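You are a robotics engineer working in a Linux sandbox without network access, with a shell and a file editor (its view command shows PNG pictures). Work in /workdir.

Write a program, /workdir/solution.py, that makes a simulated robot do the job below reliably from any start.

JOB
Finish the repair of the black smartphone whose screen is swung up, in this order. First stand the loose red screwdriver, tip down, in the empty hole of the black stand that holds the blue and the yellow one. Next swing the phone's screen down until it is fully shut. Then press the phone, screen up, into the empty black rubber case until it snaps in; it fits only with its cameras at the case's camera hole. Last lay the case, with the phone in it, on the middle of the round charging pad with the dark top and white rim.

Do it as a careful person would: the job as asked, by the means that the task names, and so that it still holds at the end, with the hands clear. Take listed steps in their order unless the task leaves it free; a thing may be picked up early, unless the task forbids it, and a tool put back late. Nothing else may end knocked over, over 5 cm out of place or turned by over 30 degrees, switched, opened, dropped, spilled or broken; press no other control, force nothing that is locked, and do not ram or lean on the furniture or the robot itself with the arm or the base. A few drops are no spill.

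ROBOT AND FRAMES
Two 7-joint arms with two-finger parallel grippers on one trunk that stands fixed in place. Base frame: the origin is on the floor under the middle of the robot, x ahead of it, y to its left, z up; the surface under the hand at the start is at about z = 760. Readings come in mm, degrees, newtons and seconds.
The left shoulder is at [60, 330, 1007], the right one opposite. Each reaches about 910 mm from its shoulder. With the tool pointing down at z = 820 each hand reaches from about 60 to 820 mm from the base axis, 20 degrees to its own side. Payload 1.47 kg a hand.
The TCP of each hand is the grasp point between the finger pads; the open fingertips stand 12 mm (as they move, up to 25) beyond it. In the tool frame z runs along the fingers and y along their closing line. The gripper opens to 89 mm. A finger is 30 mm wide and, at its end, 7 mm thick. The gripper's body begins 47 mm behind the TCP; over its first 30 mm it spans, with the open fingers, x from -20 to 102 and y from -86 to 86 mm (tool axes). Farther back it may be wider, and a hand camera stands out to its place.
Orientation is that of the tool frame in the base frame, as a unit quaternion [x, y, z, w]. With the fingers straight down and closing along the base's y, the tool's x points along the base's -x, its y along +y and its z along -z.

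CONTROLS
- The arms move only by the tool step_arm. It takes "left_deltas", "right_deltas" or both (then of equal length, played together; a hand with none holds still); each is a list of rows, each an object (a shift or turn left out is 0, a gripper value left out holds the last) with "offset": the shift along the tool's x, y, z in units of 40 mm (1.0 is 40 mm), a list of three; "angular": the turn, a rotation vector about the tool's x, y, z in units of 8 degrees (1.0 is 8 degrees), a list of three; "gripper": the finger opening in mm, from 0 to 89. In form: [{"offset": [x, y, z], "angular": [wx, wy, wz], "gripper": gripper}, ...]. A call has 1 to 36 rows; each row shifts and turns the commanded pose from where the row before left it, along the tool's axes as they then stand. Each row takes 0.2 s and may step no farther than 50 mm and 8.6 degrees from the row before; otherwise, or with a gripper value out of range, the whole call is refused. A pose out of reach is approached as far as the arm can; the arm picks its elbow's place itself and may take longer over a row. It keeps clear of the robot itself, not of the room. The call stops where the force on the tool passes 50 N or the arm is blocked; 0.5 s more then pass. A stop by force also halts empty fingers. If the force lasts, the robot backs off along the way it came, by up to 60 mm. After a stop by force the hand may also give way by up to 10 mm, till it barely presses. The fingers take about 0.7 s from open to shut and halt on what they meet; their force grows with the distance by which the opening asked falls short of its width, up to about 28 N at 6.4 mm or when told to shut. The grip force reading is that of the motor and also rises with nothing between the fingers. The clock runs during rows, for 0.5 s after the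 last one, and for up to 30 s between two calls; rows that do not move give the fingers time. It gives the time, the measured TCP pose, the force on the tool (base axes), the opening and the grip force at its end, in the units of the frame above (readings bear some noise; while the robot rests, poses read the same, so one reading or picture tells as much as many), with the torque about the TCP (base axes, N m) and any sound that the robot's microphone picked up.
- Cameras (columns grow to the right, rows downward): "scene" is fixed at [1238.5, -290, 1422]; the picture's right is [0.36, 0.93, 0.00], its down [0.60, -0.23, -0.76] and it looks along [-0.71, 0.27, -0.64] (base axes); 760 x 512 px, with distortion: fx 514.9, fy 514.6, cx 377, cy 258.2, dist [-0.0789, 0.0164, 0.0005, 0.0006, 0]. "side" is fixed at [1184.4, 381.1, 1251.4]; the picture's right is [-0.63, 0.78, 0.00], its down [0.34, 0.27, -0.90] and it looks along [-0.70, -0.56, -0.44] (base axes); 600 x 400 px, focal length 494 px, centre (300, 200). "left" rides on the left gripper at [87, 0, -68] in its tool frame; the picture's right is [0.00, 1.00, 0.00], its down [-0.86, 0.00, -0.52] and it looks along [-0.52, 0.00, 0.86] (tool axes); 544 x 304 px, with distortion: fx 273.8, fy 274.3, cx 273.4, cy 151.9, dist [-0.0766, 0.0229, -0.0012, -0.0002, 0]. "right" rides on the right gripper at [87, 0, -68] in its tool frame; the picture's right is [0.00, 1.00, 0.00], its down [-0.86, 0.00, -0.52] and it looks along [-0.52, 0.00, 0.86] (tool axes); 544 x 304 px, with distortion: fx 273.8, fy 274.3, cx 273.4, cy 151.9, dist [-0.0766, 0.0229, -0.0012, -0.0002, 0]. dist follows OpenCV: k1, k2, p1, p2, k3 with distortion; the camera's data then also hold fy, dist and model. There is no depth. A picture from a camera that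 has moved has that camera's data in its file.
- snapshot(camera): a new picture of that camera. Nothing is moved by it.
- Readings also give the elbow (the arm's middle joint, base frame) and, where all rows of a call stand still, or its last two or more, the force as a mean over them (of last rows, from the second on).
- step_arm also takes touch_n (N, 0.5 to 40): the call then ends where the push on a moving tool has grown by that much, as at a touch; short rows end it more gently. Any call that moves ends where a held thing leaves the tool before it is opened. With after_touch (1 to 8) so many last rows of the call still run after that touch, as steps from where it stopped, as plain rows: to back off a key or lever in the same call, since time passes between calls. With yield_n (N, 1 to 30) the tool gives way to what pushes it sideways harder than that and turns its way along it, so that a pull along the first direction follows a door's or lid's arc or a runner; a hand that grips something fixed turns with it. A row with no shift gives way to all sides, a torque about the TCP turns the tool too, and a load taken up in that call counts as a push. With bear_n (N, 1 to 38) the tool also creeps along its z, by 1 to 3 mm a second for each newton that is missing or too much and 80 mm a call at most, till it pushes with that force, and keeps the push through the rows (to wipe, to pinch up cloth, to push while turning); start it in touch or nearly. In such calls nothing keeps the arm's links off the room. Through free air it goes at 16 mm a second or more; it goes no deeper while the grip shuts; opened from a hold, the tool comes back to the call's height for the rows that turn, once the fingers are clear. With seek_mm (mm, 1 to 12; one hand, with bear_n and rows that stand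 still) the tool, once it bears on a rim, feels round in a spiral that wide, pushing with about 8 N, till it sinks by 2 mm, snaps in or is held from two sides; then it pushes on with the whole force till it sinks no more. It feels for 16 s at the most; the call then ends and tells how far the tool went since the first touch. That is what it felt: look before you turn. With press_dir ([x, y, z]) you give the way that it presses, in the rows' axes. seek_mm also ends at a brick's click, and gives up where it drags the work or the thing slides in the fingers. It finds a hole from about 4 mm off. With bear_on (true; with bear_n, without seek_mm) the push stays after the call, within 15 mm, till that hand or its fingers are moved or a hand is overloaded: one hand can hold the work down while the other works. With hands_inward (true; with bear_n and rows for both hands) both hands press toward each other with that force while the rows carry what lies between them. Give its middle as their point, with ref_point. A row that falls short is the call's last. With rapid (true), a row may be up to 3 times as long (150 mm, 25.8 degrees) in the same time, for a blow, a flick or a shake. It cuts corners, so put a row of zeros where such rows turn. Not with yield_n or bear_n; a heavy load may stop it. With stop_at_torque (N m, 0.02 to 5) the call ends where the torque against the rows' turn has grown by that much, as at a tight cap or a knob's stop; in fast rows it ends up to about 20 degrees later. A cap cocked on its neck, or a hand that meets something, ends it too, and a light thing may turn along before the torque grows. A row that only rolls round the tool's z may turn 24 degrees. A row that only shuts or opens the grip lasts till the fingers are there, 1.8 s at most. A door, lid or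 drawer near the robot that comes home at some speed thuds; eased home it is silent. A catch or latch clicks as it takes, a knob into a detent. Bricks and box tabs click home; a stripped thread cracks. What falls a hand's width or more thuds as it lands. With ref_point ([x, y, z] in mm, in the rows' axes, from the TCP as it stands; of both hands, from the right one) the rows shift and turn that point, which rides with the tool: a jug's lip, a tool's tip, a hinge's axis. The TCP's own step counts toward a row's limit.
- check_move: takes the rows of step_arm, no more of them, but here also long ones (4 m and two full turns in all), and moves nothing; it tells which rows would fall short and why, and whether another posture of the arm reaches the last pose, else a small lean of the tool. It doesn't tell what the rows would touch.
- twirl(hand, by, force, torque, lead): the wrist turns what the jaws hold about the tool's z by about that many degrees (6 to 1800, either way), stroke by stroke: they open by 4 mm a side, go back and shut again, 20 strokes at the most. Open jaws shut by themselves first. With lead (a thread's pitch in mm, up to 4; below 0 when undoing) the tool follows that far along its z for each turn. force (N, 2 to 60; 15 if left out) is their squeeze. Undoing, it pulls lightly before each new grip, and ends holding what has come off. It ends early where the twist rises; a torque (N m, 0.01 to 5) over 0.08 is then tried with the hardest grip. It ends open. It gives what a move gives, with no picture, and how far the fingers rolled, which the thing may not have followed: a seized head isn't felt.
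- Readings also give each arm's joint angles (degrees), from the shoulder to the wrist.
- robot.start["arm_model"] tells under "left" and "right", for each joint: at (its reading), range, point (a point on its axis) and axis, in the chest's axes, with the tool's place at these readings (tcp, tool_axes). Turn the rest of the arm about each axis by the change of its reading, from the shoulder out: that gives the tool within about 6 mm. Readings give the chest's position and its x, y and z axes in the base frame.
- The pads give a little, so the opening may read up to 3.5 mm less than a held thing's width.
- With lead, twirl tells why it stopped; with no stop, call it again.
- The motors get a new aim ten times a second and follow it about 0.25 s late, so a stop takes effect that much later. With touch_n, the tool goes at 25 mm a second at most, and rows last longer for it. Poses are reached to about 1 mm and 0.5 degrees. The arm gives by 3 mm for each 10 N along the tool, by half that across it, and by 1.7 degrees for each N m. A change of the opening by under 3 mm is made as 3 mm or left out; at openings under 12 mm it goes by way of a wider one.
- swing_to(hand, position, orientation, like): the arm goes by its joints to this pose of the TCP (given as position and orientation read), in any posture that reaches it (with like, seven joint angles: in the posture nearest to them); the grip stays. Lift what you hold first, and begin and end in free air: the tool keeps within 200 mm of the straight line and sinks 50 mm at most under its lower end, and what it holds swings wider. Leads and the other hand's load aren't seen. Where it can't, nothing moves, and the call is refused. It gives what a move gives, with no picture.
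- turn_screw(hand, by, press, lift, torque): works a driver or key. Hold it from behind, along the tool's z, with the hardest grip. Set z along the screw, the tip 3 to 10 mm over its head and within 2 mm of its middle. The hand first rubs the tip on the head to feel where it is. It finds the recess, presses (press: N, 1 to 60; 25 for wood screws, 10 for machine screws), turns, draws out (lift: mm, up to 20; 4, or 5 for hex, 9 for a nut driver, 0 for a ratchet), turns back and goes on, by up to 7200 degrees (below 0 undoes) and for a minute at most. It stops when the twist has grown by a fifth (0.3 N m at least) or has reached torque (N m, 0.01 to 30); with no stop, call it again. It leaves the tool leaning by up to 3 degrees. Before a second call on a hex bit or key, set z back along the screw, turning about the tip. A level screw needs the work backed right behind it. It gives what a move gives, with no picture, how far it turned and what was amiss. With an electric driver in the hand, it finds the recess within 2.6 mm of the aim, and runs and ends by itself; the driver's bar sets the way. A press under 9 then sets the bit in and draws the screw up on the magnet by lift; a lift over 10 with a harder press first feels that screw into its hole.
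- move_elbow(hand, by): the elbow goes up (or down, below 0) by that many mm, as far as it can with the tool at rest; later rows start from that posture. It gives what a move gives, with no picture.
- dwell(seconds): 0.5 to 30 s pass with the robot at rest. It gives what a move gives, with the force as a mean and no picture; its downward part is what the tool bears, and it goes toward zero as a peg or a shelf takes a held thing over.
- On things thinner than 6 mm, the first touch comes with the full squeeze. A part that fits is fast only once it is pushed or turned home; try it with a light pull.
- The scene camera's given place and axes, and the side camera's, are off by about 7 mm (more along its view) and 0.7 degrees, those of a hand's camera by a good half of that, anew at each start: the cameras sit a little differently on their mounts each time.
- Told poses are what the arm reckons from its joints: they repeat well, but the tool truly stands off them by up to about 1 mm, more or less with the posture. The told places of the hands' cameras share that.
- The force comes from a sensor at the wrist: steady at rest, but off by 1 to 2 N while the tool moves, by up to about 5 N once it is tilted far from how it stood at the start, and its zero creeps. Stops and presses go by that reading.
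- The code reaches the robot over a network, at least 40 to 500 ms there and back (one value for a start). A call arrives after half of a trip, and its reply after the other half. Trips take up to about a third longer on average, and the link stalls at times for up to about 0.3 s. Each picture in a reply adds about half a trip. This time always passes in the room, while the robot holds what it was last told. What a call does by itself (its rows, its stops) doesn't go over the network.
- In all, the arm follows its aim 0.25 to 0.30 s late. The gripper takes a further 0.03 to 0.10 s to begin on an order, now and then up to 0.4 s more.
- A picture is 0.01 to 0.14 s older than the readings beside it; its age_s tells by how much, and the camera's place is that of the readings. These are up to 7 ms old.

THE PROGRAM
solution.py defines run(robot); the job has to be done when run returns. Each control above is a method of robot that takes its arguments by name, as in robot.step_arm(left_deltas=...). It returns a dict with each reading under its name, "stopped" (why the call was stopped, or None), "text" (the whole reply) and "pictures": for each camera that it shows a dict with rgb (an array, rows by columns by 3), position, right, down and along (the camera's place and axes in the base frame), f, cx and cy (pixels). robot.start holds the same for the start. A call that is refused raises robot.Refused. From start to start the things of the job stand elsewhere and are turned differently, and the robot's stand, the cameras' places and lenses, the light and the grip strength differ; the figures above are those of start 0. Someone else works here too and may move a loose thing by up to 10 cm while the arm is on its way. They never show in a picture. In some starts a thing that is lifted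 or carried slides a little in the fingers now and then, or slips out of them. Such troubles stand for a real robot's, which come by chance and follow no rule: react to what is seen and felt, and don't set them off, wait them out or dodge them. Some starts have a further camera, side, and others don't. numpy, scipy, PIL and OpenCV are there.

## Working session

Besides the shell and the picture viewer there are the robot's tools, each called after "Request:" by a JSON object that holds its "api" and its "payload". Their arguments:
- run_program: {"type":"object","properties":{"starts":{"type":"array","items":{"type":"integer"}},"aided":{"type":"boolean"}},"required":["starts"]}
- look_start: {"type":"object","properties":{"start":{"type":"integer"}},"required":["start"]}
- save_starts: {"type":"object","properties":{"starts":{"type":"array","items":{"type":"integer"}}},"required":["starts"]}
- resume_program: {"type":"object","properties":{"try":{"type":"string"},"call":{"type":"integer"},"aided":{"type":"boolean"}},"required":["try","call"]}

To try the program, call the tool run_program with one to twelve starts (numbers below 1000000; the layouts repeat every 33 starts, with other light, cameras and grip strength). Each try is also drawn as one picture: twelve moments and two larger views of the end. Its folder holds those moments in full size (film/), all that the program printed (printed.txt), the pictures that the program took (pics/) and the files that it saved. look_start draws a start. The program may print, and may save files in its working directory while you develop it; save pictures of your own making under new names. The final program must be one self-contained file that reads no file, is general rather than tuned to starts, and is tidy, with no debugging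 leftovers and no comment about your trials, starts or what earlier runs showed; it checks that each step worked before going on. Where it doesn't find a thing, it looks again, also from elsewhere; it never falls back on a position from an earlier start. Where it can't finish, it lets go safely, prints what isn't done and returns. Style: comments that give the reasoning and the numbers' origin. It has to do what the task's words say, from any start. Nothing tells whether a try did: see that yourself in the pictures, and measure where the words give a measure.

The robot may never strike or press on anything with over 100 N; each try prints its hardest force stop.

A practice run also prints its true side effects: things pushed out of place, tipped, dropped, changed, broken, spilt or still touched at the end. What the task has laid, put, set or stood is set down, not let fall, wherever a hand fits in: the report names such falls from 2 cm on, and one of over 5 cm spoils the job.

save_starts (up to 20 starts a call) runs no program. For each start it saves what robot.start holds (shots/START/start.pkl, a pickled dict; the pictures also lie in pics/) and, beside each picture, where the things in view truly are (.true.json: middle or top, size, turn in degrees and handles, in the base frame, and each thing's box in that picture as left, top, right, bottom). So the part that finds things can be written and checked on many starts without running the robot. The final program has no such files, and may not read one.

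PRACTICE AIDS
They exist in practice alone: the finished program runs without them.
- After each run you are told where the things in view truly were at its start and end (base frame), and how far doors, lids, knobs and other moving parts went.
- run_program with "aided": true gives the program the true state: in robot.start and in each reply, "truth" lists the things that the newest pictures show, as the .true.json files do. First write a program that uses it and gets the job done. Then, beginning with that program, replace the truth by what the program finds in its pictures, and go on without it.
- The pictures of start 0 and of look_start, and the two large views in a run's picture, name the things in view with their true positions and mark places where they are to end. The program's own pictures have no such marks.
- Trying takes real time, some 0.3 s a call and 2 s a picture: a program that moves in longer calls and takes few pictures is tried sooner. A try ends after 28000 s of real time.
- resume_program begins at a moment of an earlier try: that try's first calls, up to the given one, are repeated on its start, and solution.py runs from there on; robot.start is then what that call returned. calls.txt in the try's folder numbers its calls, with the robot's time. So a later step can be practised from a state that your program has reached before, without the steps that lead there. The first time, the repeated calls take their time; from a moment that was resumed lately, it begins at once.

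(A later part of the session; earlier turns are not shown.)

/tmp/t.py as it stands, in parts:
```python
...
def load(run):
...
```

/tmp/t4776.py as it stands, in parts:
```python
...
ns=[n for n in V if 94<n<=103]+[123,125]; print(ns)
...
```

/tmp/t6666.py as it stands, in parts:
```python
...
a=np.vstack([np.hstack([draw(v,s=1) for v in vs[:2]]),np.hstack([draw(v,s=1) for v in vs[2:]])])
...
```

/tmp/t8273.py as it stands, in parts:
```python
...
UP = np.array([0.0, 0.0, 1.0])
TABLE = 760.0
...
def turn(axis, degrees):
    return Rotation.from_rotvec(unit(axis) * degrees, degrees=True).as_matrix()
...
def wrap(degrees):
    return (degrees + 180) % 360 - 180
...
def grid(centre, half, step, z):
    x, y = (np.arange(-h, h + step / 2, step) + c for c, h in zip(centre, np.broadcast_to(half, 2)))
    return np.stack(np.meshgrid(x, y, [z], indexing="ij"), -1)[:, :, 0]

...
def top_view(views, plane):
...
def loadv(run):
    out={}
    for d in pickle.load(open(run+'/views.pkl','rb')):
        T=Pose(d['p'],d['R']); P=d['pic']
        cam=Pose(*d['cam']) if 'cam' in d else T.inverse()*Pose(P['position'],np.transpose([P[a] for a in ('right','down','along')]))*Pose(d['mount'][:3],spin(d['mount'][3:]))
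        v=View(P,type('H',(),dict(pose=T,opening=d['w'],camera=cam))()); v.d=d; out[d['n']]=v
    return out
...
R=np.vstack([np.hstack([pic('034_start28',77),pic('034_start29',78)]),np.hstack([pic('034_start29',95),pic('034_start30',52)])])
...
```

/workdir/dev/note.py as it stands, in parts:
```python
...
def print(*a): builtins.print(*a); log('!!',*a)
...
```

```bash
cd /workdir && cat src/v2.py src/j0.py
```

```text
CORD_RADIUS = 2.5
Way = collections.namedtuple("Way", "cost yaw grip off back aside height")

def trace_cord(views, pad):
    plane = grid(pad, 140, 1.0, pad[2])
    heights = np.arange(-8, 45, 1.0)
    lines = []
    for view in views:
        tone = np.log(unblack(cv2.GaussianBlur(view.rgb, None, 0.7)) + 10)
        sides = cv2.morphologyEx(tone, cv2.MORPH_CLOSE, cv2.getStructuringElement(cv2.MORPH_ELLIPSE, (11, 11)))
        black = np.median(view.colours(grid(pad, 24, 3.0, pad[2]), tone)[0])
        line = ramp(sides - tone, 0.1, 0.3) * ramp(black - tone, -0.15, 0.1)
        lines.append(cv2.GaussianBlur(line.astype(np.float32), None, 1.2))
    agreement = []
    for height in heights:
        line, seen = map(np.array, zip(*(view.colours(plane + height * UP, image) for view, image in zip(views, lines))))
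        agreement.append(np.where(seen, line + 0.02, 1).prod(0) ** (1 / np.maximum(seen.sum(0), 1)) * (seen.sum(0) >= min(3, len(views))))
    agreement = ndimage.gaussian_filter(np.array(agreement), 1.0)
    best, level = agreement.max(0), heights[agreement.argmax(0)]
    crest = (best > 0.45) & (best > 0.93 * cv2.dilate(best, np.ones((3, 3))))
    points = (plane + level[..., None] * UP)[crest & (level > -2)]
    points = points[np.unique(points // 2.5, axis=0, return_index=True)[1]]
    runs = connected_components(cdist(points, points) < 5)[1]
    return points[[np.ptp(points[runs == run], axis=0).max() > 12 for run in runs]].reshape(-1, 3)

def trace_blocks(views, pad):
    plane = grid(pad, 200, 2.0, pad[2] + 18)
    shade, seen = map(np.array, zip(*(view.colours(plane, dark(view.rgb)) for view in views)))
    solid = (np.where(seen, shade, 1).min(0) > 0.4) & (seen.sum(0) >= min(3, len(views))) & (np.linalg.norm(plane - pad, axis=2) > 55)
    solid = ndimage.binary_opening(solid, np.ones((6, 6)))
    return plane[solid & ~ndimage.binary_erosion(solid)][::2] - 13 * UP

def clutter(views, pad):
    plane = grid(pad, 280, 2.0, TABLE)
    rough, count = 0, 0
    for view in views:
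        colour, seen = view.colours(plane)
        seen = cv2.erode(seen.astype(np.uint8), np.ones((7, 7)))
        contrast = cv2.morphologyEx(cv2.GaussianBlur(colour, None, 0.8), cv2.MORPH_GRADIENT, np.ones((5, 5))).max(2)
        rough, count = rough + seen * ramp(contrast, 15, 40), count + seen
    rough = (rough + 0.1) / (count + 0.2) * (np.linalg.norm(plane - pad, axis=2) > 55)
    return plane[::3, ::3][rough[::3, ::3] > 0.4]

def ways_onto_pad(views, pad, untidy):
    obstacles = np.r_[trace_cord(views, pad), trace_blocks(views, pad)] - pad
    places = grid((-81, 0), (81, 39), 3.0, 0)
    height = np.clip(obstacles[:, 2].max(initial=0) + 17, 42, 60)
    ways = []
    for yaw in range(0, 360, 6):
        local, floor = obstacles @ turn(UP, yaw), (untidy - pad) @ turn(UP, yaw)
        local = local[Box(-190, 76, -90, 90).distance(local) < 10]
        relative = local - places[:, :, None]
        beside = CASE_BOX.distance(relative)
        over = local[:, 2] - 11
        room_above = beside.min(2, initial=99) - CORD_RADIUS
        room_level = np.where(over > 0, np.hypot(np.maximum(beside, 0), over), np.maximum(beside, 2.5 * over)).min(2, initial=99) - CORD_RADIUS
        relative[..., 1] = np.abs(relative[..., 1]) - np.maximum(local[:, 2], 0) / 5
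        room_fingers = Box(-15, 15, 30, 48).distance(relative).min(2, initial=99) - CORD_RADIUS
        for back, aside in itertools.product((0, 30, 60, 84, 108), (0, -12, 12, -24, 24)):
            swept = Box(-76 - back, 76, min(aside, 0) - 39, max(aside, 0) + 39, 14)
            effort = np.hypot(back, 2 * aside) / 50 + np.sum(swept.distance(floor) < 10) / 80
            share = np.linspace(1, 0, 1 + int(max(back, abs(aside)) / 3))
            for off, grip in itertools.product((0, -3, 3, -6, 6, -9, 9), (-9, -18, -27, -39, -51)):
                i, j = np.round(54 - share * back / 3).astype(int), np.round(13 + (off + share * aside) / 3).astype(int)
                rooms = room_above[i[0], j[0]], room_level[i, j].min(), room_fingers[i + grip // 3, j].min()
                squeeze = np.maximum(np.subtract((3.5, 1.5, 2), rooms), 0) @ (2, 1.2, 1.2)
                cost = squeeze + effort + 0.4 * abs(off) + 0.05 * off ** 2 + (grip / 28) ** 2
                ways.append(Way(cost, yaw, grip, off, back, aside, height))
    DBG.update(obs=obstacles+pad)
    return [min(way for way in ways if way.yaw // 30 == sector) for sector in range(12)]

def like(model, pose, before):
    """Of a symmetric thing's two poses, the one nearer to how it lay before."""
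    flipped = model.turns == 180 and abs(wrap(pose.yaw - before.yaw)) > 90
    return Pose(pose.p, pose.R @ turn(UP, 180 * flipped))

def recognise(model, views, near):
    flat = model.width > 50
    starts = search(model, views, near.p, 115, count=2)
    if flat:
        starts += search(model, views, near.p + 6 * UP, 45, yaws=near.yaw + np.arange(-28, 29, 4)) + [(0.25, near)]
    results = []
    for score, start in starts:
        start = like(model, start, near)
        pose, support = fit(model, views, start.at_height(near.p[2]), model.slack)
        if flat:
            propped, better = fit(model, views, start.at_height(TABLE + 7), PROPPED, (8, 5, 3, 1.5, 1.5))
            if better > support + 0.04 and TABLE - 5 < propped.p[2] < TABLE + 30:
                pose, support = propped, better
        results.append((score * support ** 2, pose, score, support))
    rating, pose, score, support = max(results, key=lambda entry: entry[0])
    note('recognise', model, pose, len(views), round(score, 2), round(support, 2))
    return pose, rating


class Bench:
    def __init__(self, robot):
        readings, sounds = dict(robot.start), []
        self.hands = [Hand(robot, name, readings, sounds) for name in SIDE]
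        self.surveys = []
        self.poses = {}
        self.close_views = []
        self.rods = None
        self.ways = None
        self.untidy = None
        self.way = None
        self.attempt = 0
        self.survey([View(robot.start["pictures"][hand.name], hand) for hand in self.hands])

    def survey(self, views):
        shift_x, shift_y, twist = ((0, 0, 0), (60, -70, 35), (-40, 80, -35))[len(self.surveys) % 3]
        for hand in self.hands:
            if self.surveys:
                self.make_room(hand)
            side = SIDE[hand.name]
            for x, y, z, yaw, pitch in ((420, 220, 25, -90, 0), (490, 200, 25, -15, 25), (400, 200, 25, 20, 10), (440, 200, -40, 90, 0)):
                if hand.travel(Pose([x + shift_x, (y + shift_y) * side, HIGH + z], tool((yaw + twist) * side, pitch))):
                    views.append(hand.look())
            if not self.surveys:
                calibrate(hand, [view for view in views if view.hand is hand])
            hand.park()
        self.surveys.append(views)
        return views

    def make_room(self, hand):
        for other in self.hands:
            if other is not hand:
                other.park()

    def hands_near(self, point):
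        return sorted(self.hands, key=lambda hand: apart(point, hand.shoulder))

    def look_closely(self, point, twist=0):
        for hand in self.hands_near(point):
            self.make_room(hand)
            outward, views = bearing(point - hand.shoulder) + twist, []
            first = 1 if wrap(hand.pose.yaw - outward) > 0 else -1
            for yaw, pitch in ((60, 20), (-60, 20), (0, 10), (130, 0), (-130, 0)):
                view = hand.look_at(point, outward + first * yaw, pitch) if len(views) < 2 else None
                views += [view] if view else []
            if len(views) == 2:
                return views
        return []

    def inspect(self, model, guess, hidden=None, twist=0):
        before = self.poses.get(model)
        for _ in range(2):
            self.close_views = self.look_closely(guess.p, twist)
            if not self.close_views:
                return None
            pose, rating = recognise(model, [view.without(hidden) for view in self.close_views], guess)
            expected = before and apart(pose.p, before.p) < 25 and abs(wrap(pose.yaw - before.yaw)) < 15
            if rating < model.enough * (0.6 if expected else 1):
                return None
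            if apart(pose.p, guess.p) < 40:
                break
            guess = pose
        self.poses[model] = like(model, pose, before or pose)
        return self.poses[model]

    def guesses(self, model, hidden):
        known = [self.poses[model]] if model in self.poses else []
        yield from known * 2
        for views in ([] if known else self.surveys) + [None, None]:
            views = [view.without(hidden) for view in views or self.survey([])]
            ranked = []
            for score, pose in search(model, views, np.array([540, 0, TABLE]), (300, 700), 2.5):
                nearest = sorted(views, key=lambda view: apart(view.place, pose.p))[:4]
                ranked.append((score * fit(model, nearest, pose, model.slack)[1], pose))
                note('guess', model, pose, round(score, 2), round(ranked[-1][0], 2))
            yield from (pose for rank, pose in sorted(ranked, key=lambda entry: -entry[0]) if rank > model.enough / 3)

    def find(self, model, hidden=None):
        for guess, twist in zip(self.guesses(model, hidden), itertools.cycle((0, 35, -35))):
            pose = self.inspect(model, guess, hidden, twist)
            if pose:
                return pose
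        raise Trouble(f"the {model.name} is nowhere to be seen")

    def choose(self, options):
        ranked = sorted(((cost + hand.strain(poses), hand, option, poses) for cost, option, poses in options for hand in self.hands),
                        key=lambda entry: entry[0])
        ranked = [entry for entry in ranked if entry[0] < np.inf][:16]
        skip = self.attempt // 2 % max(sum(entry[0] < ranked[0][0] + 8 for entry in ranked), 1)
        for cost, hand, option, poses in ranked[skip:] + ranked[:skip]:
            self.make_room(hand)
            note('choose', None, None, hand.name, cost)
            if hand.travel(*poses):
                return hand, option
        raise Trouble("neither arm reaches")

    def close_in(self, hand, model, hover, hidden=None):
        for _ in range(3):
            before, view = self.poses[model], hand.look().without(hidden)
            pose, support = fit(model, [view], before)
            note('close_in', model, pose, round(support, 2))
            if support < 0.5 or apart(pose.p, before.p) > 6:
                raise Trouble(f"the {model.name} is not where it was")
            self.poses[model] = pose
            if apart(pose.p, before.p) < 2.5:
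                return pose
            hand.go(hover(pose))
        raise Trouble(f"the {model.name} doesn't lie still")
```

```bash
cd /workdir && cat src/j1.py
```

```text
DRIVER_TIP = np.array([-55.0, 0.0, 6.0])
SOCKET_FLOOR, SOCKET_TOP = TABLE + 4, TABLE + 42

def rod_in(socket, colour, views):
    tops = grid(socket, 24, 2.0, TABLE + 110).reshape(-1, 1, 3)
    foot = socket + 33 * UP
    rods = foot + (tops - foot) * np.linspace(0.2, 1, 16)[:, None]
    scores = np.prod([colour(view.colours(rods)[0]).mean(1) for view in views], axis=0) ** (1 / len(views))
    return scores.max(), np.average(tops[:, 0], axis=0, weights=np.maximum(scores - 0.9 * scores.max(), 1e-9))

def check_stand(bench):
    stand = bench.find(STAND)
    sockets = stand.point([[x, 0, 0] for x in SOCKETS])
    rods = {colour: [rod_in(socket, colour, bench.close_views) for socket in sockets] for colour in (red, blue, yellow)}
    empty, b, y = max(itertools.permutations(range(3)), key=lambda order: rods[blue][order[1]][0] + rods[yellow][order[2]][0])
    note('sockets', STAND, stand, [[round(float(r[0]), 2) for r in c] for c in rods.values()])
    bench.rods = np.array([*sockets, rods[red][empty][1], rods[blue][b][1], rods[yellow][y][1]])
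    sides = [stand.yaw + a for a in ((180, 155, 205, 135, 225), (90, -90), (0, -25, 25, -45, 45))[empty]]
    return sockets[empty], sides, rods[red][empty][0] > 0.45

def driver_grip(driver, lean):
    R = tool(driver.yaw + 180, lean)
    p = driver.point(DRIVER_TIP + [80 + 1.3 * (30 - lean), 0, 0]) - R @ [-10, 0, 20]
    lowest = np.radians(lean)
    return Pose(p, R).at_height(driver.point([25, 0, 0])[2] + 24.8 * np.cos(lowest) + 15 * np.sin(lowest) + 0.3)

def driver_upright(grip_pose, socket, side, tip_height):
    axis = grip_pose.R[:, 0]
    R = tool(side, np.degrees(np.arctan2(axis[0], -axis[2])))
    R = Rotation.from_rotvec(np.cross(R @ axis, UP)).as_matrix() @ R
    return Pose(np.r_[socket[:2], tip_height] - R @ grip_pose.point(DRIVER_TIP), R)

def watch_driver(hand):
    before = hand.pose * hand.grip_pose
    pose, support = fit(DRIVER, [hand.look(past_load=False)], before, np.array([8, 3, 2, 0.02, 5, 3, 1]), (12, 8, 5, 3, 1.5, 1.5))
    note('watch', DRIVER, pose, round(support, 2), before.local(pose.point(DRIVER_TIP)) - DRIVER_TIP)
    if support < 0.35:
        raise Trouble("the screwdriver has shifted in the fingers")
    hand.grip_pose = hand.pose.inverse() * pose

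def carry_to_socket(hand, socket, sides):
    for side, tilt_last in itertools.product(sides, (False, True)):
        over = driver_upright(hand.grip_pose, socket, side, TABLE + 110)
        poses = [hand.pose.at_least(over.p[2]), *[Pose(over.p + 30 * UP, tool(side))] * tilt_last, over, over + -50 * UP]
        laps = hand.plan([*poses, over + -106 * UP])
        if laps:
            hand.go(*poses, laps=laps, step=30, angle=7)
            return side
    raise Trouble(f"the {hand.name} arm can't carry the screwdriver to the stand")

def feel_into_socket(hand, socket, side):
    def at(height, deeper=0.0, across=0.0):
        return driver_upright(hand.grip_pose, socket + turn(UP, side) @ [deeper, across, 0], side, TABLE + height)

    hand.go(at(50))
    if hand.touch(at(25), step=3):
        raise Trouble("the screwdriver's tip missed the hole")
    for spot in sorted(itertools.product(np.arange(-4.8, 5, 1.6), (0, -1.4, 1.4)), key=lambda spot: np.hypot(spot[0], 2.5 * spot[1])):
        hand.go(at(24.5, *spot))
        met = hand.touch(at(15, *spot), 2.5, step=1)
        note('peck', DRIVER, hand.pose * hand.grip_pose, np.array(spot), met, (hand.pose * hand.grip_pose).point(DRIVER_TIP) - socket, hand.read('force'))
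        if not met:
            return hand.touch(at(2, *spot), 2.5, step=1.5)
    raise Trouble("the screwdriver's handle won't enter the hole")

def stand_driver(bench):
    socket, sides, standing = check_stand(bench)
    if standing:
        return
    driver = bench.find(DRIVER)
    options = []
    for lean, side in itertools.product((30, 20), sides):
        grip = driver_grip(driver, lean)
        over, home = (driver_upright(grip.inverse() * driver, socket, side, z) for z in (TABLE + 110, SOCKET_FLOOR))
        options.append((len(options) / 2, (lean, side), [grip + 60 * UP, grip, grip.at_height(over.p[2]), over, home, home + -70 * home.R[:, 2]]))
    hand, (lean, side) = bench.choose(options)
    hand.set_opening(35)
    bench.close_in(hand, DRIVER, lambda pose: driver_grip(pose, lean) + 60 * UP)
    hand.go(driver_grip(bench.poses[DRIVER], lean) + 20 * UP)
    driver = bench.close_in(hand, DRIVER, lambda pose: driver_grip(pose, lean) + 20 * UP)
    grip = driver_grip(driver, lean)
    hand.touch(grip.at_height(grip.p[2] - (driver.p[2] - TABLE) - 1), 3)
    hand.grasp(DRIVER, driver + (hand.pose.p[2] - grip.p[2]) * UP)
    hand.go(grip + 30 * UP, step=10)

    side = carry_to_socket(hand, socket, sorted(sides, key=lambda other: other != side))
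    watch_driver(hand)
    feel_into_socket(hand, socket, side)
    driver = hand.pose * hand.grip_pose
    neck = red(hand.look(past_load=False).colours(driver.point(grid((-27, 0), (3, 2), 1.0, 6)))[0]).mean()
    note('inserted', DRIVER, driver, driver.point(DRIVER_TIP) - socket, neck)
    if neck > 0.3:
        raise Trouble("the screwdriver didn't go into the hole")
    hand.release()
    hand.go(hand.pose + -70 * hand.pose.R[:, 2], step=20)
    bench.poses[DRIVER] = Pose(socket, np.eye(3))
    if not check_stand(bench)[2]:
        raise Trouble("the screwdriver isn't in the stand")


def screen_arc(phone, flip):
    R = tool(phone.yaw + flip)
    spots = [(0, -45 + 58 * np.cos(a), 8 + 58 * np.sin(a)) for a in np.radians(np.arange(125, 14, -10))]
    spots = [(0, 0, 105), (*spots[0][:2], 105), *spots, (0, 29, 18)]
    return [Pose(phone.point(spot) + fingertip(0) * UP, R) for spot in spots]

def shut_screen(bench):
    lowered = bench.poses.get(SHUT_PHONE)
    phone = lowered and not bench.inspect(OPEN_PHONE, lowered) and bench.inspect(SHUT_PHONE, lowered)
    is_up = not phone
    phone = phone or bench.find(OPEN_PHONE)
    hand, flip = bench.choose([(0, flip, screen_arc(phone, flip)[::7]) for flip in (0, 180)])
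    hand.set_opening(0)
    if is_up:
        phone = bench.close_in(hand, OPEN_PHONE, lambda pose: screen_arc(pose, flip)[0])
        hand.sounds.clear()
        hand.go(*screen_arc(phone, flip)[1:3], step=20)
        hand.go(*screen_arc(phone, flip)[3:], step=7)
        bench.poses[SHUT_PHONE] = phone
    latch = screen_arc(phone, flip)[-1]
    hand.go(latch, step=20)
    hand.touch(latch + -14 * UP)
    note('screen touch', None, None, hand.pose.p[2] - fingertip(0) - TABLE, hand.sounds)
    lies_flat = not is_up and hand.pose.p[2] < latch.p[2] - 8
    latched = hand.press_until("click") or lies_flat
    if not latched:
        raise Trouble("the screen didn't click shut")
```

```bash
cd /workdir && cat src/j2.py src/j9.py dev/note.py
```

```text
HAND_OUTLINE = [Box(-22, 22, -88, 88, 10), Box(-40, 112, -42, 42, 20)]
ABOVE_RIM = TABLE + 10.3 + fingertip(SHUT_PHONE.width)

def flat_hold(model, flip, along):
    return Pose([along, 0, fingertip(model.width) + 2.3], tool(flip))

def level(pose, height=TABLE):
    return Pose(pose.p, turn(UP, pose.yaw)).at_height(height)

def room_by_stand(bench, thing, hold):
    rods = (thing * hold).local(bench.rods)
    return min([(box.distance(rods) - np.repeat([12, 4], 3)).min() for box in HAND_OUTLINE]
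               + [CASE_BOX.distance(thing.local(bench.rods[:3])).min() - 12])

def flat_routes(bench, thing, hold, height, goals):
    start, goal = level(thing, max(height, thing.p[2] + 15)), goals[0]
    outward = unit(np.cross(goal.p - start.p + [1e-3, 0, 0], UP))
    outward *= np.sign(outward @ (start.p - bench.rods[1]))
    half = wrap(goal.yaw - start.yaw) / 2
    for swing in (half, half - np.sign(half) * 180):
        routes = []
        for bow in (0, 40, 80, 120):
            route = [start, Pose((start.p + goal.p) / 2 + bow * outward, turn(UP, start.yaw + swing)), *goals]
            rooms = np.array([room_by_stand(bench, pose, hold) for pose in path(start, route[1:], [0] * len(route), 20, 12)])
            tight = np.maximum(15 - rooms, 0)
            routes.append((tight.max() ** 2 / 40 + tight.mean() / 4 + bow / 80 + abs(swing) / 90, route))
        cost, route = min(routes, key=lambda entry: entry[0])
        yield cost, route, [pose * hold for pose in (thing + 70 * UP, thing, *route)]

def feel_pose(hand, model, thing, hold):
    hand.set_opening(0)
    points = []
    for x, y in ((30, 0), (-30, 16), (-30, -16)):
        spot = thing * Pose([x, y, model.thickness + fingertip(0)], hold.R)
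        hand.go(spot + 16 * UP)
        if not hand.touch(spot + -14 * UP, 2.5, step=1.5):
            raise Trouble(f"the {model.name} can't be felt where it was seen")
        points.append(hand.pose.point([0, 0, fingertip(0)]))
    hand.go(spot + 30 * UP)
    hand.set_opening(89)
    normal = unit(np.cross(points[1] - points[0], points[2] - points[0]))
    rise = ((points[0] - thing.p) @ normal - model.thickness - 0.5) / normal[2]
    felt = Pose(thing.p + rise * UP, Rotation.from_rotvec(np.cross(thing.R[:, 2], normal)).as_matrix() @ thing.R)
    note('felt', model, felt, 'tilt', felt.tilt, 'seen', thing.p[2], thing.tilt)
    return level(felt) if felt.p[2] < TABLE + 2 else felt

def pick_flat(bench, hand, model, hold, case=None):
    hidden = case and case.point(CASED_PHONE.hull)
    hand.set_opening(89)
    thing = bench.close_in(hand, model, lambda pose: pose * hold + 70 * UP, hidden)
    if bench.attempt or thing.tilt > 0.5:
        bench.poses[model] = feel_pose(hand, model, thing, hold)
    hand.go(bench.poses[model] * hold + 20 * UP)
    thing = bench.close_in(hand, model, lambda pose: pose * hold + 20 * UP, hidden)
    on_case = case and CASE_BOX.distance(case.local(thing.p)) < 0
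    for along in (hold.p[0], -30, -52):
        grip = (thing * Pose([along, *hold.p[1:]], hold.R)).at_least(ABOVE_RIM if on_case else 0)
        hand.go(grip + 20 * UP)
        hand.touch(grip, 4, step=3)
        if hand.pose.p[2] < grip.p[2] + 3.5:
            across = hand.pose.R[:, 1]
            return hand.grasp(model, thing + across * (across @ (hand.pose.p - thing.p)))
        hand.go(grip + 20 * UP)
    raise Trouble(f"the fingers met something beside the {model.name}")

def watch_phone(hand, case, reaches, least):
    before, view = hand.pose * hand.grip_pose, hand.look(past_load=False).without(case.point(CASED_PHONE.hull))
    pose, support = fit(SHUT_PHONE, [view], before, np.array([20, 1, 0.02, 0.02, 0.02, 1, 0.5]), reaches)
    note('watch', hand.load, pose, round(support, 2), before.local(pose.p))
    if support < 0.35:
        raise Trouble("the phone has shifted in the fingers")
    if apart(pose.point([73, 0, 0]), before.point([73, 0, 0])) > least:
        hand.grip_pose = hand.pose.inverse() * pose

def lower_into_case(bench, phone, case):
    options = []
    for flip in (0, 180):
        hold = flat_hold(SHUT_PHONE, flip, -8)
        peeks = []
        for side in (-1, 1):
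            spots = [Pose(case.point(hold.R @ [14, side * y, -30]), case.R) for y in (36, 28, 20, 12)]
            peeks.append(next((spot for spot in spots if room_by_stand(bench, spot, hold) > 3), spots[-1]))
        peeks.sort(key=lambda pose: apart(pose.p, phone.p))
        options += [(cost, (hold, route), poses) for cost, route, poses in flat_routes(bench, phone, hold, TABLE + 30, [*peeks, case + 8 * UP])]
    hand, (hold, (start, via, *peeks, _)) = bench.choose(options)
    pick_flat(bench, hand, SHUT_PHONE, hold, case)
    if phone.p[2] < TABLE + 2:
        watch_phone(hand, case, (4, 2, 1.5, 1.5), 0)
    hand.go(hand.placing(start), step=10)
    for way in ([via], [case + 25 * UP]):
        hand.go(*map(hand.placing, [*way, peeks[0]]), step=30, angle=7)
        views = [hand.look()]
        hand.go(hand.placing(peeks[1]), step=20)
        views.append(hand.look())
        seen, support = fit(CASED_PHONE, views, case, reaches=(6, 4, 2, 1.5, 1.5))
        note('peek', CASE, seen, round(support, 2), case.local(seen.p), wrap(seen.yaw - case.yaw))
        if support < 0.7:
            raise Trouble("the case is not where it was")
        case = bench.poses[CASE] = level(seen)
        watch_phone(hand, case, (10, 6, 3, 1.5, 1.5), 3)
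        hand.go(hand.placing(case + 14 * UP), step=10)
        hand.settle(hand.placing(case + 14 * UP))
        hand.touch(hand.placing(case + 4 * UP), 2.5, step=1.5)
        note('rise', SHUT_PHONE, hand.pose * hand.grip_pose, (hand.pose * hand.grip_pose).p - case.p)
        if (hand.pose * hand.grip_pose).p[2] < TABLE + 9:
            break
    hand.release()
    bench.poses[SHUT_PHONE] = case
    hand.go(hand.pose + 35 * UP, step=20)
    return hand, hold

def feel_screen(hand, case, hold, along):
    spot = case * Pose([along, 0, fingertip(20)], hold.R)
    hand.go(spot + 26 * UP)
    hand.touch(spot + 5 * UP, step=1.5)
    note('top', SHUT_PHONE, case, along, hand.pose.p[2] - spot.p[2], hand.sounds)
    return hand.pose.p[2] - spot.p[2]

def nudge_phone(bench, hand, hold):
    case = bench.poses[CASE]
    ends = [feel_screen(hand, case, hold, along) for along in (40, -40)]
    hand.rise(hand.pose.p[2] + 30)
    if min(ends) < 6.5:
        raise Trouble("the phone lies askew on the case")
    if hand.heard("snap"):
        return
    high_end = np.sign(ends[0] - ends[1]) * (np.ptp(ends) > 2.5)
    end_hold = Pose([58 * high_end, *hold.p[1:]], hold.R)
    grip = (case * (end_hold if room_by_stand(bench, case, end_hold) > 5 else hold)).at_least(ABOVE_RIM)
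    hand.set_opening(89)
    hand.go(grip + 25 * UP)
    hand.touch(grip, 4, step=3)
    hand.set_opening(SHUT_PHONE.width - 3)
    note('nudge', None, None, ends, hand.opening)
    if high_end:
        lifted = grip + 2 * UP
        hand.go(lifted, lifted + -6 * high_end * case.R[:, 0], step=2)
    hand.set_opening(89)
    hand.rise(hand.pose.p[2] + 35)

def press_home(bench, hand, hold):
    case = bench.poses[CASE]
    for _ in range(4):
        hand.set_opening(20)
        height = feel_screen(hand, case, hold, 0)
        if height < 6.5:
            return False
        if (height < 13 or hand.heard("snap")) and hand.press_until("snap"):
            return True
        nudge_phone(bench, hand, hold)
    raise Trouble("the phone doesn't snap in")

def case_phone(bench):
    case, phone = bench.poses.get(CASE), bench.poses[SHUT_PHONE]
    if case and apart(case.p, phone.p) < 120:
        phone = bench.inspect(SHUT_PHONE, phone, case.point(CASED_PHONE.hull))
        views = [view.without(phone and phone.point(SHUT_PHONE.hull)) for view in bench.close_views]
        seen, support = fit(CASED_PHONE, views, case, reaches=(10, 6, 3, 1.5))
        note('refit', CASE, seen, support)
        case = bench.poses[CASE] = seen if support > 0.6 else case
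    else:
        case = bench.find(CASE)
        phone = bench.find(SHUT_PHONE, case.point(CASED_PHONE.hull))
    if phone and apart(phone.p, case.p) > 8:
        hand, hold = lower_into_case(bench, phone, case)
    else:
        holds = [flat_hold(SHUT_PHONE, flip, -8) for flip in (0, 180)]
        hand, hold = bench.choose([(-min(room_by_stand(bench, case, hold), 15), hold, [case * hold + 70 * UP, case * hold]) for hold in holds])
    if not press_home(bench, hand, hold):
        hand.rise(CRUISE)
        bench.find(SHUT_PHONE, bench.poses[CASE].point(CASED_PHONE.hull))
        raise Trouble("the case is still empty")
    bench.poses[CASED_PHONE] = bench.poses[CASE]


def study_pad(bench):
    pad = bench.find(PAD)
    views, top = bench.close_views, pad.p + 10 * UP
    hand = bench.hands_near(top)[0]
    for yaw in (125, 0, -125):
        view = hand.look_at(top, bearing(top - hand.shoulder) + yaw, 0)
        views += [view] if view else []
    bench.poses[PAD] = fit(PAD, views, pad)[0]
    top = bench.poses[PAD].p + 10 * UP
    untidy = clutter(views, top)
    bench.ways = ways_onto_pad(views, top, untidy)
    bench.untidy = untidy[np.linalg.norm(untidy - top, axis=1) > 165]

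def on_pad(pad, yaw, along, across, height=10):
    return Pose(pad.p + turn(UP, yaw) @ [along, across, height], turn(UP, yaw))

def slide_home(bench, hand, home):
    if apart((hand.pose * hand.grip_pose).p, home.p) > 3:
        height = max((hand.pose * hand.grip_pose).p[2], home.p[2]) + 1.5
        hand.go(hand.placing(level(hand.pose * hand.grip_pose, height)), step=5, angle=2)
        met = hand.touch(hand.placing(home + 1.5 * UP), 4, step=4)
        note('slid', CASED_PHONE, hand.pose * hand.grip_pose, met, (hand.pose * hand.grip_pose).p - home.p, hand.read('force'))
        hand.touch(hand.pose.at_height(hand.placing(home).p[2] - 1), 2.5, step=1)
    bench.poses[CASED_PHONE] = level(hand.pose * hand.grip_pose, home.p[2])
    hand.release()
    hand.go(hand.pose + 60 * UP, step=15)

def carry_to_pad(bench, case):
    pad, options = bench.poses[PAD], []
    for way, flip in itertools.product(bench.ways, (0, 180)):
        hold = flat_hold(CASED_PHONE, flip, way.grip)
        entry, home = on_pad(pad, way.yaw, -way.back, way.off + way.aside), on_pad(pad, way.yaw, 0, way.off)
        peeks = [on_pad(pad, way.yaw, -25 * hold.R[0, 0] - way.grip, y, way.height) for y in (-80, 80)]
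        peek = max(peeks, key=lambda pose: min(room_by_stand(bench, pose, hold), 20) * 20 - apart(pose.p, case.p))
        low = [(CASE_BOX, peek), (CASE_BOX, entry), *((box, entry * hold) for box in HAND_OUTLINE)]
        risk = np.sum(np.min([box.distance(pose.local(bench.untidy)) for box, pose in low], axis=0) < 8) / 6
        options += [(way.cost + risk + cost, (way, hold, route), poses)
                    for cost, route, poses in flat_routes(bench, case, hold, TABLE + 42, [peek, entry.at_height(peek.p[2]), entry, home])]
    hand, (way, hold, (start, via, peek, above, entry, home)) = bench.choose(options)
    note('way', None, None, [round(float(x), 1) for x in way], round(hold.yaw), hand.name, [start, via, peek, above, home], hold)
    bench.way = way, hold
    pick_flat(bench, hand, CASED_PHONE, hold)
    hand.go(hand.placing(start), step=10)
    hand.go(hand.placing(via), hand.placing(peek), step=30, angle=7)
    seen, support = fit(PAD, [hand.look()], pad)
    note('peek', PAD, seen, support, seen.p - pad.p)
    if support < 0.4 or apart(seen.p, pad.p) > 5:
        bench.ways = None
        raise Trouble("the pad is not where it was")
    hand.go(hand.placing(above), step=25)
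    met = hand.touch(hand.placing(entry + -0.5 * UP), 2.5, step=3)
    note('down', CASED_PHONE, hand.pose * hand.grip_pose, met, (hand.pose * hand.grip_pose).p - entry.p, hand.read('force'))
    slide_home(bench, hand, home)

def shift_on_pad(bench, case):
    way, hold = bench.way
    home = on_pad(bench.poses[PAD], way.yaw, 0, way.off)
    hand, _ = bench.choose([(0, None, [case * hold + 70 * UP, case * hold, home * hold])])
    pick_flat(bench, hand, CASED_PHONE, hold)
    slide_home(bench, hand, home)

def lies_on_middle(bench, case):
    views = bench.close_views
    pad, support = fit(PAD_RIM, [view.without(case.point(CASED_PHONE.hull)) for view in views], bench.poses[PAD], reaches=(10, 6, 3, 1.5))
    if support > 0.4:
        bench.poses[PAD] = pad
    charging = max(green(view.colours(case.point(grid((0, 0), 22, 1.0, 10)))[0]).sum() for view in views)
    note('laid', CASED_PHONE, case, case.tilt, 'green', charging)
    note('pad', PAD, pad, support, case.local(pad.p))
    return charging > 60 and apart(case.p, bench.poses[PAD].p) < 12 and case.tilt < 5

def lay_on_pad(bench):
    if not bench.ways:
        study_pad(bench)
    case = bench.find(CASED_PHONE)
    if not (bench.way and CASE_BOX.distance(case.local(bench.poses[PAD].p)) < 36 and bench.attempt != 3):
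        carry_to_pad(bench, case)
    elif lies_on_middle(bench, case):
        return
    else:
        shift_on_pad(bench, case)
    if not lies_on_middle(bench, bench.find(CASED_PHONE)):
        raise Trouble("the case isn't flat on the middle of the pad")

def let_go(bench):
    for hand in bench.hands:
        if hand.holds:
            try:
                hand.put_back()
            except Trouble:
                if hand.holds:
                    hand.move([hand.pose.at_height(TABLE + 10)], step=3, touch_n=3)
        if hand.load:
            bench.poses[hand.load] = level(hand.pose * hand.grip_pose)
            hand.release()
        hand.rise(CRUISE)


STEPS = [("stand the red screwdriver in its hole", stand_driver), ("shut the phone's screen", shut_screen),
         ("press the phone into its case", case_phone), ("lay the case on the charging pad", lay_on_pad)]

def run(robot):
    bench = Bench(robot)
    for number, (name, step) in enumerate(STEPS):
        for bench.attempt in range(10):
            try:
                step(bench)
                break
            except (Trouble, robot.Refused) as trouble:
                print(f"Trying to {name}: {trouble}.")
                let_go(bench)
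        else:
            print("Not done: " + "; ".join(name for name, _ in STEPS[number:]) + ".")
            break
    for hand in bench.hands:
        hand.park()

import builtins, pickle, time
np.set_printoptions(precision=1, suppress=True, linewidth=200)
_log=open('log.txt','w'); _T={}; _S={'t':0,'n':0}
def log(*a): builtins.print('t%.0f #%d'%(_S['t'],_S['n']),*a,file=_log,flush=True)
def print(*a): builtins.print(*a); log('!!',*a)
_NAMES={'case':('black phone case',180),'phone in its case':('black phone case',180),'open phone':('black smartphone',180),'shut phone':('black smartphone',180),'red screwdriver':('red precision screwdriver',-90),'driver stand':('black driver stand',90),'charging pad':('charging pad',0)}
def note(tag,model,pose,*a):
    s=''
    if tag=='way':
        *a,route,hold=a; t=_T.get('black driver stand')
        if t:
            R=turn(UP,t['yaw']+135); b=np.array(t['centre'],float)+R@[367,50,0]; L=path(route[0],route[1:],[0]*9,10,5)
            a+=['bottle',min(CASE_BOX.distance(p.local(b)) for p in L)-25,min(box.distance((p*hold).local(b)) for p in L for box in HAND_OUTLINE)-25]
    if model is not None:
        n,dy=_NAMES[model.name]; t=_T.get(n); s='%s %s yaw %.1f'%(model.name,pose.p,pose.yaw)
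        if t:
            c=np.array(t.get('centre',t.get('top')),float); mid=pose.point([0,0,6 if model is DRIVER else 3])
            s+=' ERR %s %.1f tilt %s/%.0f'%(mid-c,(pose.yaw-t['yaw']-dy+model.turns/2)%model.turns-model.turns/2,t.get('tilt'),np.degrees(np.arcsin(np.clip(pose.R[2,0],-1,1))))
    log(tag,s,*[round(x,2) if isinstance(x,float) else x for x in a])
class _Spy:
    def __init__(s,robot): s.r=robot; s.start=robot.start; s.Refused=robot.Refused; s.see(robot.start)
    def see(s,r):
        _S['t']=r.get('t',_S['t'])
        for t in r.get('truth') or []: _T[t['name']]=t
    def __getattr__(s,n):
        def f(**k):
            _S['n']+=1
            try: r=getattr(s.r,n)(**k)
            except s.r.Refused as e: log('   refused',n,k.get('hand'),np.array(k.get('position',0)),str(e)[:90]); raise
            s.see(r)
            if n=='snapshot': _S['pic']=r['pictures'][k['camera']]
            if n=='check_move' and any('short' in x for x in r): log('   short',list(k)[0],r['text'][:110].replace('\n',' '))
            if r.get('stopped') and 'as much as was asked' not in r['stopped']: log('   STOP',r['stopped'][:100])
            if r.get('heard'): log('   heard',r['heard'])
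            if n in('swing_to','step_arm'):
                h=k.get('hand') or ('left' if 'left_deltas' in k else 'right'); q=np.array(r[h+'_joint angles'])
                if abs(q[2])>45 or abs(q[4])>70 or q[5]<10 or abs(q[6])>170: log('   posture',n,h,np.array(r[h+'_position']),q.round())
            return r
        return f
_views=[]
_look=Hand.look
def _mylook(self,past_load=True):
    v=_look(self,past_load); _views.append(dict(pic=_S['pic'],n=_S['n'],hand=self.name,p=self.pose.p,R=self.pose.R,w=self.opening,cam=(self.camera.p,self.camera.R),load=self.load and self.load.name,grip=self.load and (self.grip_pose.p,self.grip_pose.R),truth={k:_T[k] for k,_ in _NAMES.values() if k in _T},q=self.read('joint angles')))
    return v
Hand.look=_mylook
_run=run
def run(robot):
    t=time.time()
    try: _run(_Spy(robot))
    finally:
        pickle.dump(_views,open('views.pkl','wb')); log('end, real %.0f s'%(time.time()-t))
```

```bash
cd /workdir && ls; ls runs | tail -40; cat lg.sh lg2.sh t.sh dev/ld2.py dev/x_drop.py /tmp/tall.py; ls shots | head -50
```

```text
__pycache__
dev
lg.sh
lg2.sh
mk.sh
old
pics
runs
sheet.py
shots
solution.py
src
start0
t.sh
up.py
v
025_start10
025_start20
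025_start3
026_start1
027_start1
028_start0
028_start2
028_start4
028_start5
028_start6
028_start7
029_start7
030_start7
031_start11
031_start12
031_start14
031_start4
031_start5
031_start6
031_start8
031_start9
032_start11
032_start14
032_start16
032_start4
032_start5
032_start6
033_start18
033_start19
033_start22
033_start24
033_start26
033_start27
034_start15
034_start21
034_start25
034_start28
034_start29
034_start30
035_start25
#!/bin/bash
# condensed log of runs
for r in "$@"; do echo "== $r"; grep -v -E "guess|refused|posture|sockets|close_in|heard|recognise|screen touch" runs/$r/log.txt | sed -E 's/  +/ /g; s/\[ /[/g; s/ \]/]/g; s/(watch|peek|rise|seek|top|pressed|inserted|down|slid|laid|pad) [a-z ]+ \[[^]]*\] yaw [-0-9.]+/\1/' | cut -c1-150 | head -${N:-40}; done
#!/bin/bash
# log from the first match of $2 on
sed -n "/$2/,\$p" runs/$1/log.txt | grep -v -E "guess|posture|sockets|heard|screen touch" | sed -E 's/  +/ /g; s/\[ /[/g; s/ \]/]/g; s/ (shut phone|phone in its case|red screwdriver) \[/ [/' | cut -c1-${W:-140} | head -${N:-40}
#!/bin/bash
cd /workdir; (cat src/m0.py src/v0.py src/v1.py src/v2.py src/j0.py src/j1.py $(ls src/j[2-8].py 2>/dev/null) dev/ld2.py; cat) > /tmp/t$$.py; python3 /tmp/t$$.py
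import glob,json,sys,os,pickle
sys.path.insert(0,'/workdir')
from sheet import sheet
np.set_printoptions(precision=1, suppress=True, linewidth=170)
def note(*a): pass
def loadv(run):
    out={}
    for d in pickle.load(open(run+'/views.pkl','rb')):
        T=Pose(d['p'],d['R']); P=d['pic']
        cam=Pose(*d['cam']) if 'cam' in d else T.inverse()*Pose(P['position'],np.transpose([P[a] for a in ('right','down','along')]))*Pose(d['mount'][:3],spin(d['mount'][3:]))
        v=View(P,type('H',(),dict(pose=T,opening=d['w'],camera=cam))()); v.d=d; out[d['n']]=v
    return out
_NAMES={'case':('black phone case',180),'phone in its case':('black phone case',180),'open phone':('black smartphone',180),'shut phone':('black smartphone',180),'red screwdriver':('red precision screwdriver',-90),'driver stand':('black driver stand',90),'charging pad':('charging pad',0)}
def true_pose(v,m):
    n,dy=_NAMES[m.name]; t=v.d['truth'][n]; c=np.array(t.get('centre',t.get('top')),float)
    c[2]-={'case':5,'phone in its case':5,'red screwdriver':6,'driver stand':21,'charging pad':10}.get(m.name,3)
    return Pose(c,turn(UP,t['yaw']+dy))
def draw(v,m=None,pose=None,s=2,mask=False):
    im=v.rgb[...,::-1].copy()
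    if mask: im[v.clear==0]=im[v.clear==0]*0.6+[60,0,60]
    im=cv2.resize(np.clip(255*(im/255)**0.7,0,255).astype(np.uint8),None,fx=s,fy=s,interpolation=cv2.INTER_CUBIC)
    if m is not None:
        o=m.outline; eye=pose.local(v.place); f=((eye[:2]-o[:,:2])*o[:,4:]).sum(1)>0
        for u in v.pixels(pose.point(np.c_[o[:,:2],np.where(f,o[:,2],o[:,3])]))[0]: cv2.circle(im,tuple(int(x) for x in (u+0.5)*s),1,(0,255,255),-1)
    return im
def load15(run):
    def pic(f):
        d=json.load(open(f[:-4]+'.json')); d['rgb']=cv2.imread(f)[...,::-1]; return d
    D=json.load(open(run+'/data.json')); M={'left':np.zeros(6),'right':np.zeros(6)}
    fs=[f for f in sorted(glob.glob(run+'/pics/*.png')) if not os.path.basename(f).startswith('000')]
    V=[]
    for h in M:
        d=pic(f'{run}/pics/000_{h}.png'); R=tool(180); v=View(d,M[h],Pose(np.array(d['position'])-R@CAMERA_AT,R),89); v.tag='survey'; v.hand=h; V.append(v)
    for f,(tag,h,p,R,w) in zip(fs,D['tags']):
        v=View(pic(f),M[h],Pose(p,np.array(R)),w); v.tag=tag; v.hand=h; V.append(v)
    for v in V: v.d={'truth':D['truth']}
    for h in M: calibrate([v for v in V if v.tag=='survey' and v.hand==h])
    return V
RUNS=sorted(glob.glob('/workdir/runs/015_*'))
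def pairs_of(run):
    """(model, [two views]) for every 'recognise' line with a true pose nearby"""
    import re
    V=loadv(run); ns=sorted(V); out=[]
    M={m.name:m for m in (CASE,SHUT_PHONE,CASED_PHONE,OPEN_PHONE,DRIVER,STAND,PAD)}
    for l in open(run+'/log.txt'):
        m=re.match(r't\d+ #(\d+) recognise (.*?) \[(.*?)\] yaw (\S+) ERR \[(.*?)\]',l)
        if m:
            n=int(m[1]); e=np.array(m[5].split(),float); p=np.array(m[3].split(),float)
            if np.hypot(*e[:2])<8:
                k=[x for x in ns if x<=n][-2:]; out.append((M[m[2]],[V[x] for x in k],Pose(p,turn(UP,float(m[4]))),n))
    return V,out
# deliberate drops: each model once, where it first comes within a random distance of its goal
_D={}
_move=Hand.move
def _dropmove(self,poses,laps=None,step=45,angle=8,**o):
    if self.holds and self.load in _D and not o:
        line=path(self.pose,poses,laps or [0]*len(poses),step,angle); goal,d=_D[self.load]
        fine=path(self.pose,poses,laps or [0]*len(poses),4,angle)
        g=np.array(_T[goal].get('centre',_T[goal].get('top')),float)
        hit=[i for i,p in enumerate(fine) if apart((p*self.grip_pose).p,g)<d and (p*self.grip_pose).p[2]>TABLE+18]
        if hit and hit[0]>0:
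            k=int(np.argmin([np.linalg.norm(p.p-fine[hit[0]].p) for p in line]))
            self.send(to_rows(line[:max(k,1)]+path(line[max(k,1)-1],[fine[hit[0]]],[0],45,8)[1:])); self.trail+=[self.pose]
            log('DROP',self.load.name,d,(self.pose*self.grip_pose).p-g); del _D[self.load]
            self.send([{'gripper':min(self.opening+9,89)}]); self.send([{'gripper':0}]); return 'the held thing left the tool'
    return _move(self,poses,laps,step,angle,**o)
Hand.move=_dropmove
_run0=_run
def _run(robot):
    rng=np.random.default_rng(int(abs(sum(robot.start['left_position'])+sum(robot.start['right_position']))*10)+SEED)
    if 'p' in WHAT: _D[SHUT_PHONE]=('black phone case',rng.uniform(*P_RANGE))
    if 'c' in WHAT: _D[CASED_PHONE]=('charging pad',rng.uniform(*C_RANGE))
    if 'd' in WHAT: _D[DRIVER]=('black driver stand',rng.uniform(*D_RANGE))
    else: STEPS[0]=('look',check_stand)
    _run0(robot)
SEED=0; WHAT='d'; P_RANGE=(5,60); C_RANGE=(10,300); D_RANGE=(40,400)
import re
def tall_map(views, centre, half=330, height=55, step=3.0):
    ground=grid(centre,half+150,step,TABLE+4)
    median,_=top_view(views,ground)
    plane=grid(centre,half,step,TABLE+height)
    odd,count=0,0
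    for view in views:
        colour,seen=view.colours(ground)
        ratio=np.log((cv2.GaussianBlur(colour,None,1)+20)/(cv2.GaussianBlur(median,None,1)+20))
        if not seen.any(): continue
        differs=ramp(np.abs(ratio-np.median(ratio[seen],0)).max(2),0.1,0.3).astype(np.float32)
        ray=plane-view.place
        cell=((view.place+ray*((TABLE+4-view.place[2])/ray[...,2:])-ground[0,0])[...,1::-1]/step).astype(np.float32)
        d,s=(cv2.remap(m,cell,None,cv2.INTER_LINEAR) for m in (differs,seen.astype(np.float32)))
        s=s>0.99
        odd,count=odd+d*s,count+s
    return odd/(count+0.5),count,top_view(views,plane-(height-4)*UP)[0]
def pad_views(run):
    V=loadv(run); ns=sorted(V)
    for l in open(run+'/log.txt'):
        m=re.match(r't\d+ #(\d+) recognise charging pad \[(.*?)\]',l)
        if m: n=int(m[1]); pad=np.array(m[2].split(),float)
    close=[V[x] for x in ns if x<=n][-2:]+[V[x] for x in ns if x>n][:3]
    return [V[x] for x in ns[:8]],close,pad
0
1
10
11
12
13
14
15
16
17
18
19
2
20
21
22
23
24
25
26
27
28
29
3
30
31
32
33
34
35
36
37
38
39
4
5
6
7
8
9
```

View /workdir/start0/pics/000_scene.png

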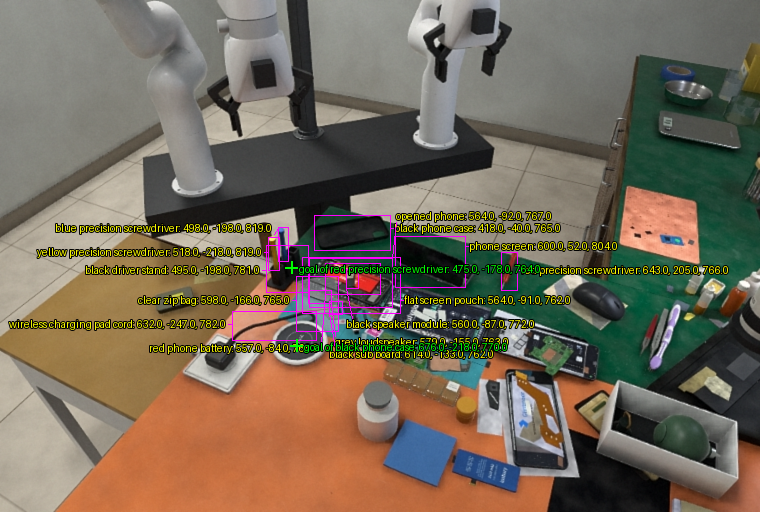

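```bash
cd /workdir && ls runs/034_start28 && ./t.sh <<'EOF'
ims=[]
for r in ('034_start28','034_start21'):
    V=loadv('runs/'+r); ns=sorted(V); S=[V[x] for x in ns[:8]]
    T={}
    for v in S: T.update(v.d['truth'])
    ph=T['black smartphone']; c=np.array(ph['centre'],float); R=turn(UP,ph['yaw']+180)
    g=grid((0,0),(420,230),0.7,0)+[0,-110,0]
    plane=g@R.T+[c[0],c[1],TABLE+5]
    im=top_view(S,plane)[0].transpose(1,0,2)[::-1]
    ims.append(np.clip(255*(im[...,::-1]/255)**0.7,0,255).astype(np.uint8))
    for k,t in T.items(): print(r,k,((np.array(t.get('centre',t.get('top')))-c)@R),round(wrap(t['yaw']-ph['yaw'])))
cv2.imwrite('v/a.png',np.vstack(ims))
EOF
python3 - <<'EOF'
import json,glob,numpy as np
np.set_printoptions(precision=0,suppress=True,linewidth=200)
d=json.load(open(glob.glob('/workdir/shots/0/**/*scene*.true.json',recursive=True)[0]))
print(type(d), d.keys() if isinstance(d,dict) else len(d))
L=d['things'] if isinstance(d,dict) and 'things' in d else d
print(L[0] if isinstance(L,list) else list(L.items())[0])
EOF
```

```text
calls.txt
film
film.png
log.txt
pics
printed.txt
solution.py
views.pkl
034_start28 black phone case [-208.9  -29.4    2. ] 15
034_start28 red precision screwdriver [127.1  58.3   3. ] 8
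034_start28 black driver stand [-234.  -174.3   18. ] 8
034_start28 charging pad [-101.5 -298.     7. ] 136
034_start28 black smartphone [0. 0. 0.] 0
<class 'dict'> dict_keys(['time_s', 'things'])
{'name': 'red precision screwdriver', 'centre': [643.0, 205.0, 766.0], 'size': [12.0, 12.0, 110.0], 'yaw': -135.0, 'tilt': 90, 'foot_top_z': [759.0, 772.0], 'box': [501, 252, 517, 290]}Traceback (most recent call last):
  File "/tmp/t8403.py", line 1164, in <module>
    ph=T['black smartphone']; c=np.array(ph['centre'],float); R=turn(UP,ph['yaw']+180)
       ~^^^^^^^^^^^^^^^^^^^^
KeyError: 'black smartphone'
```

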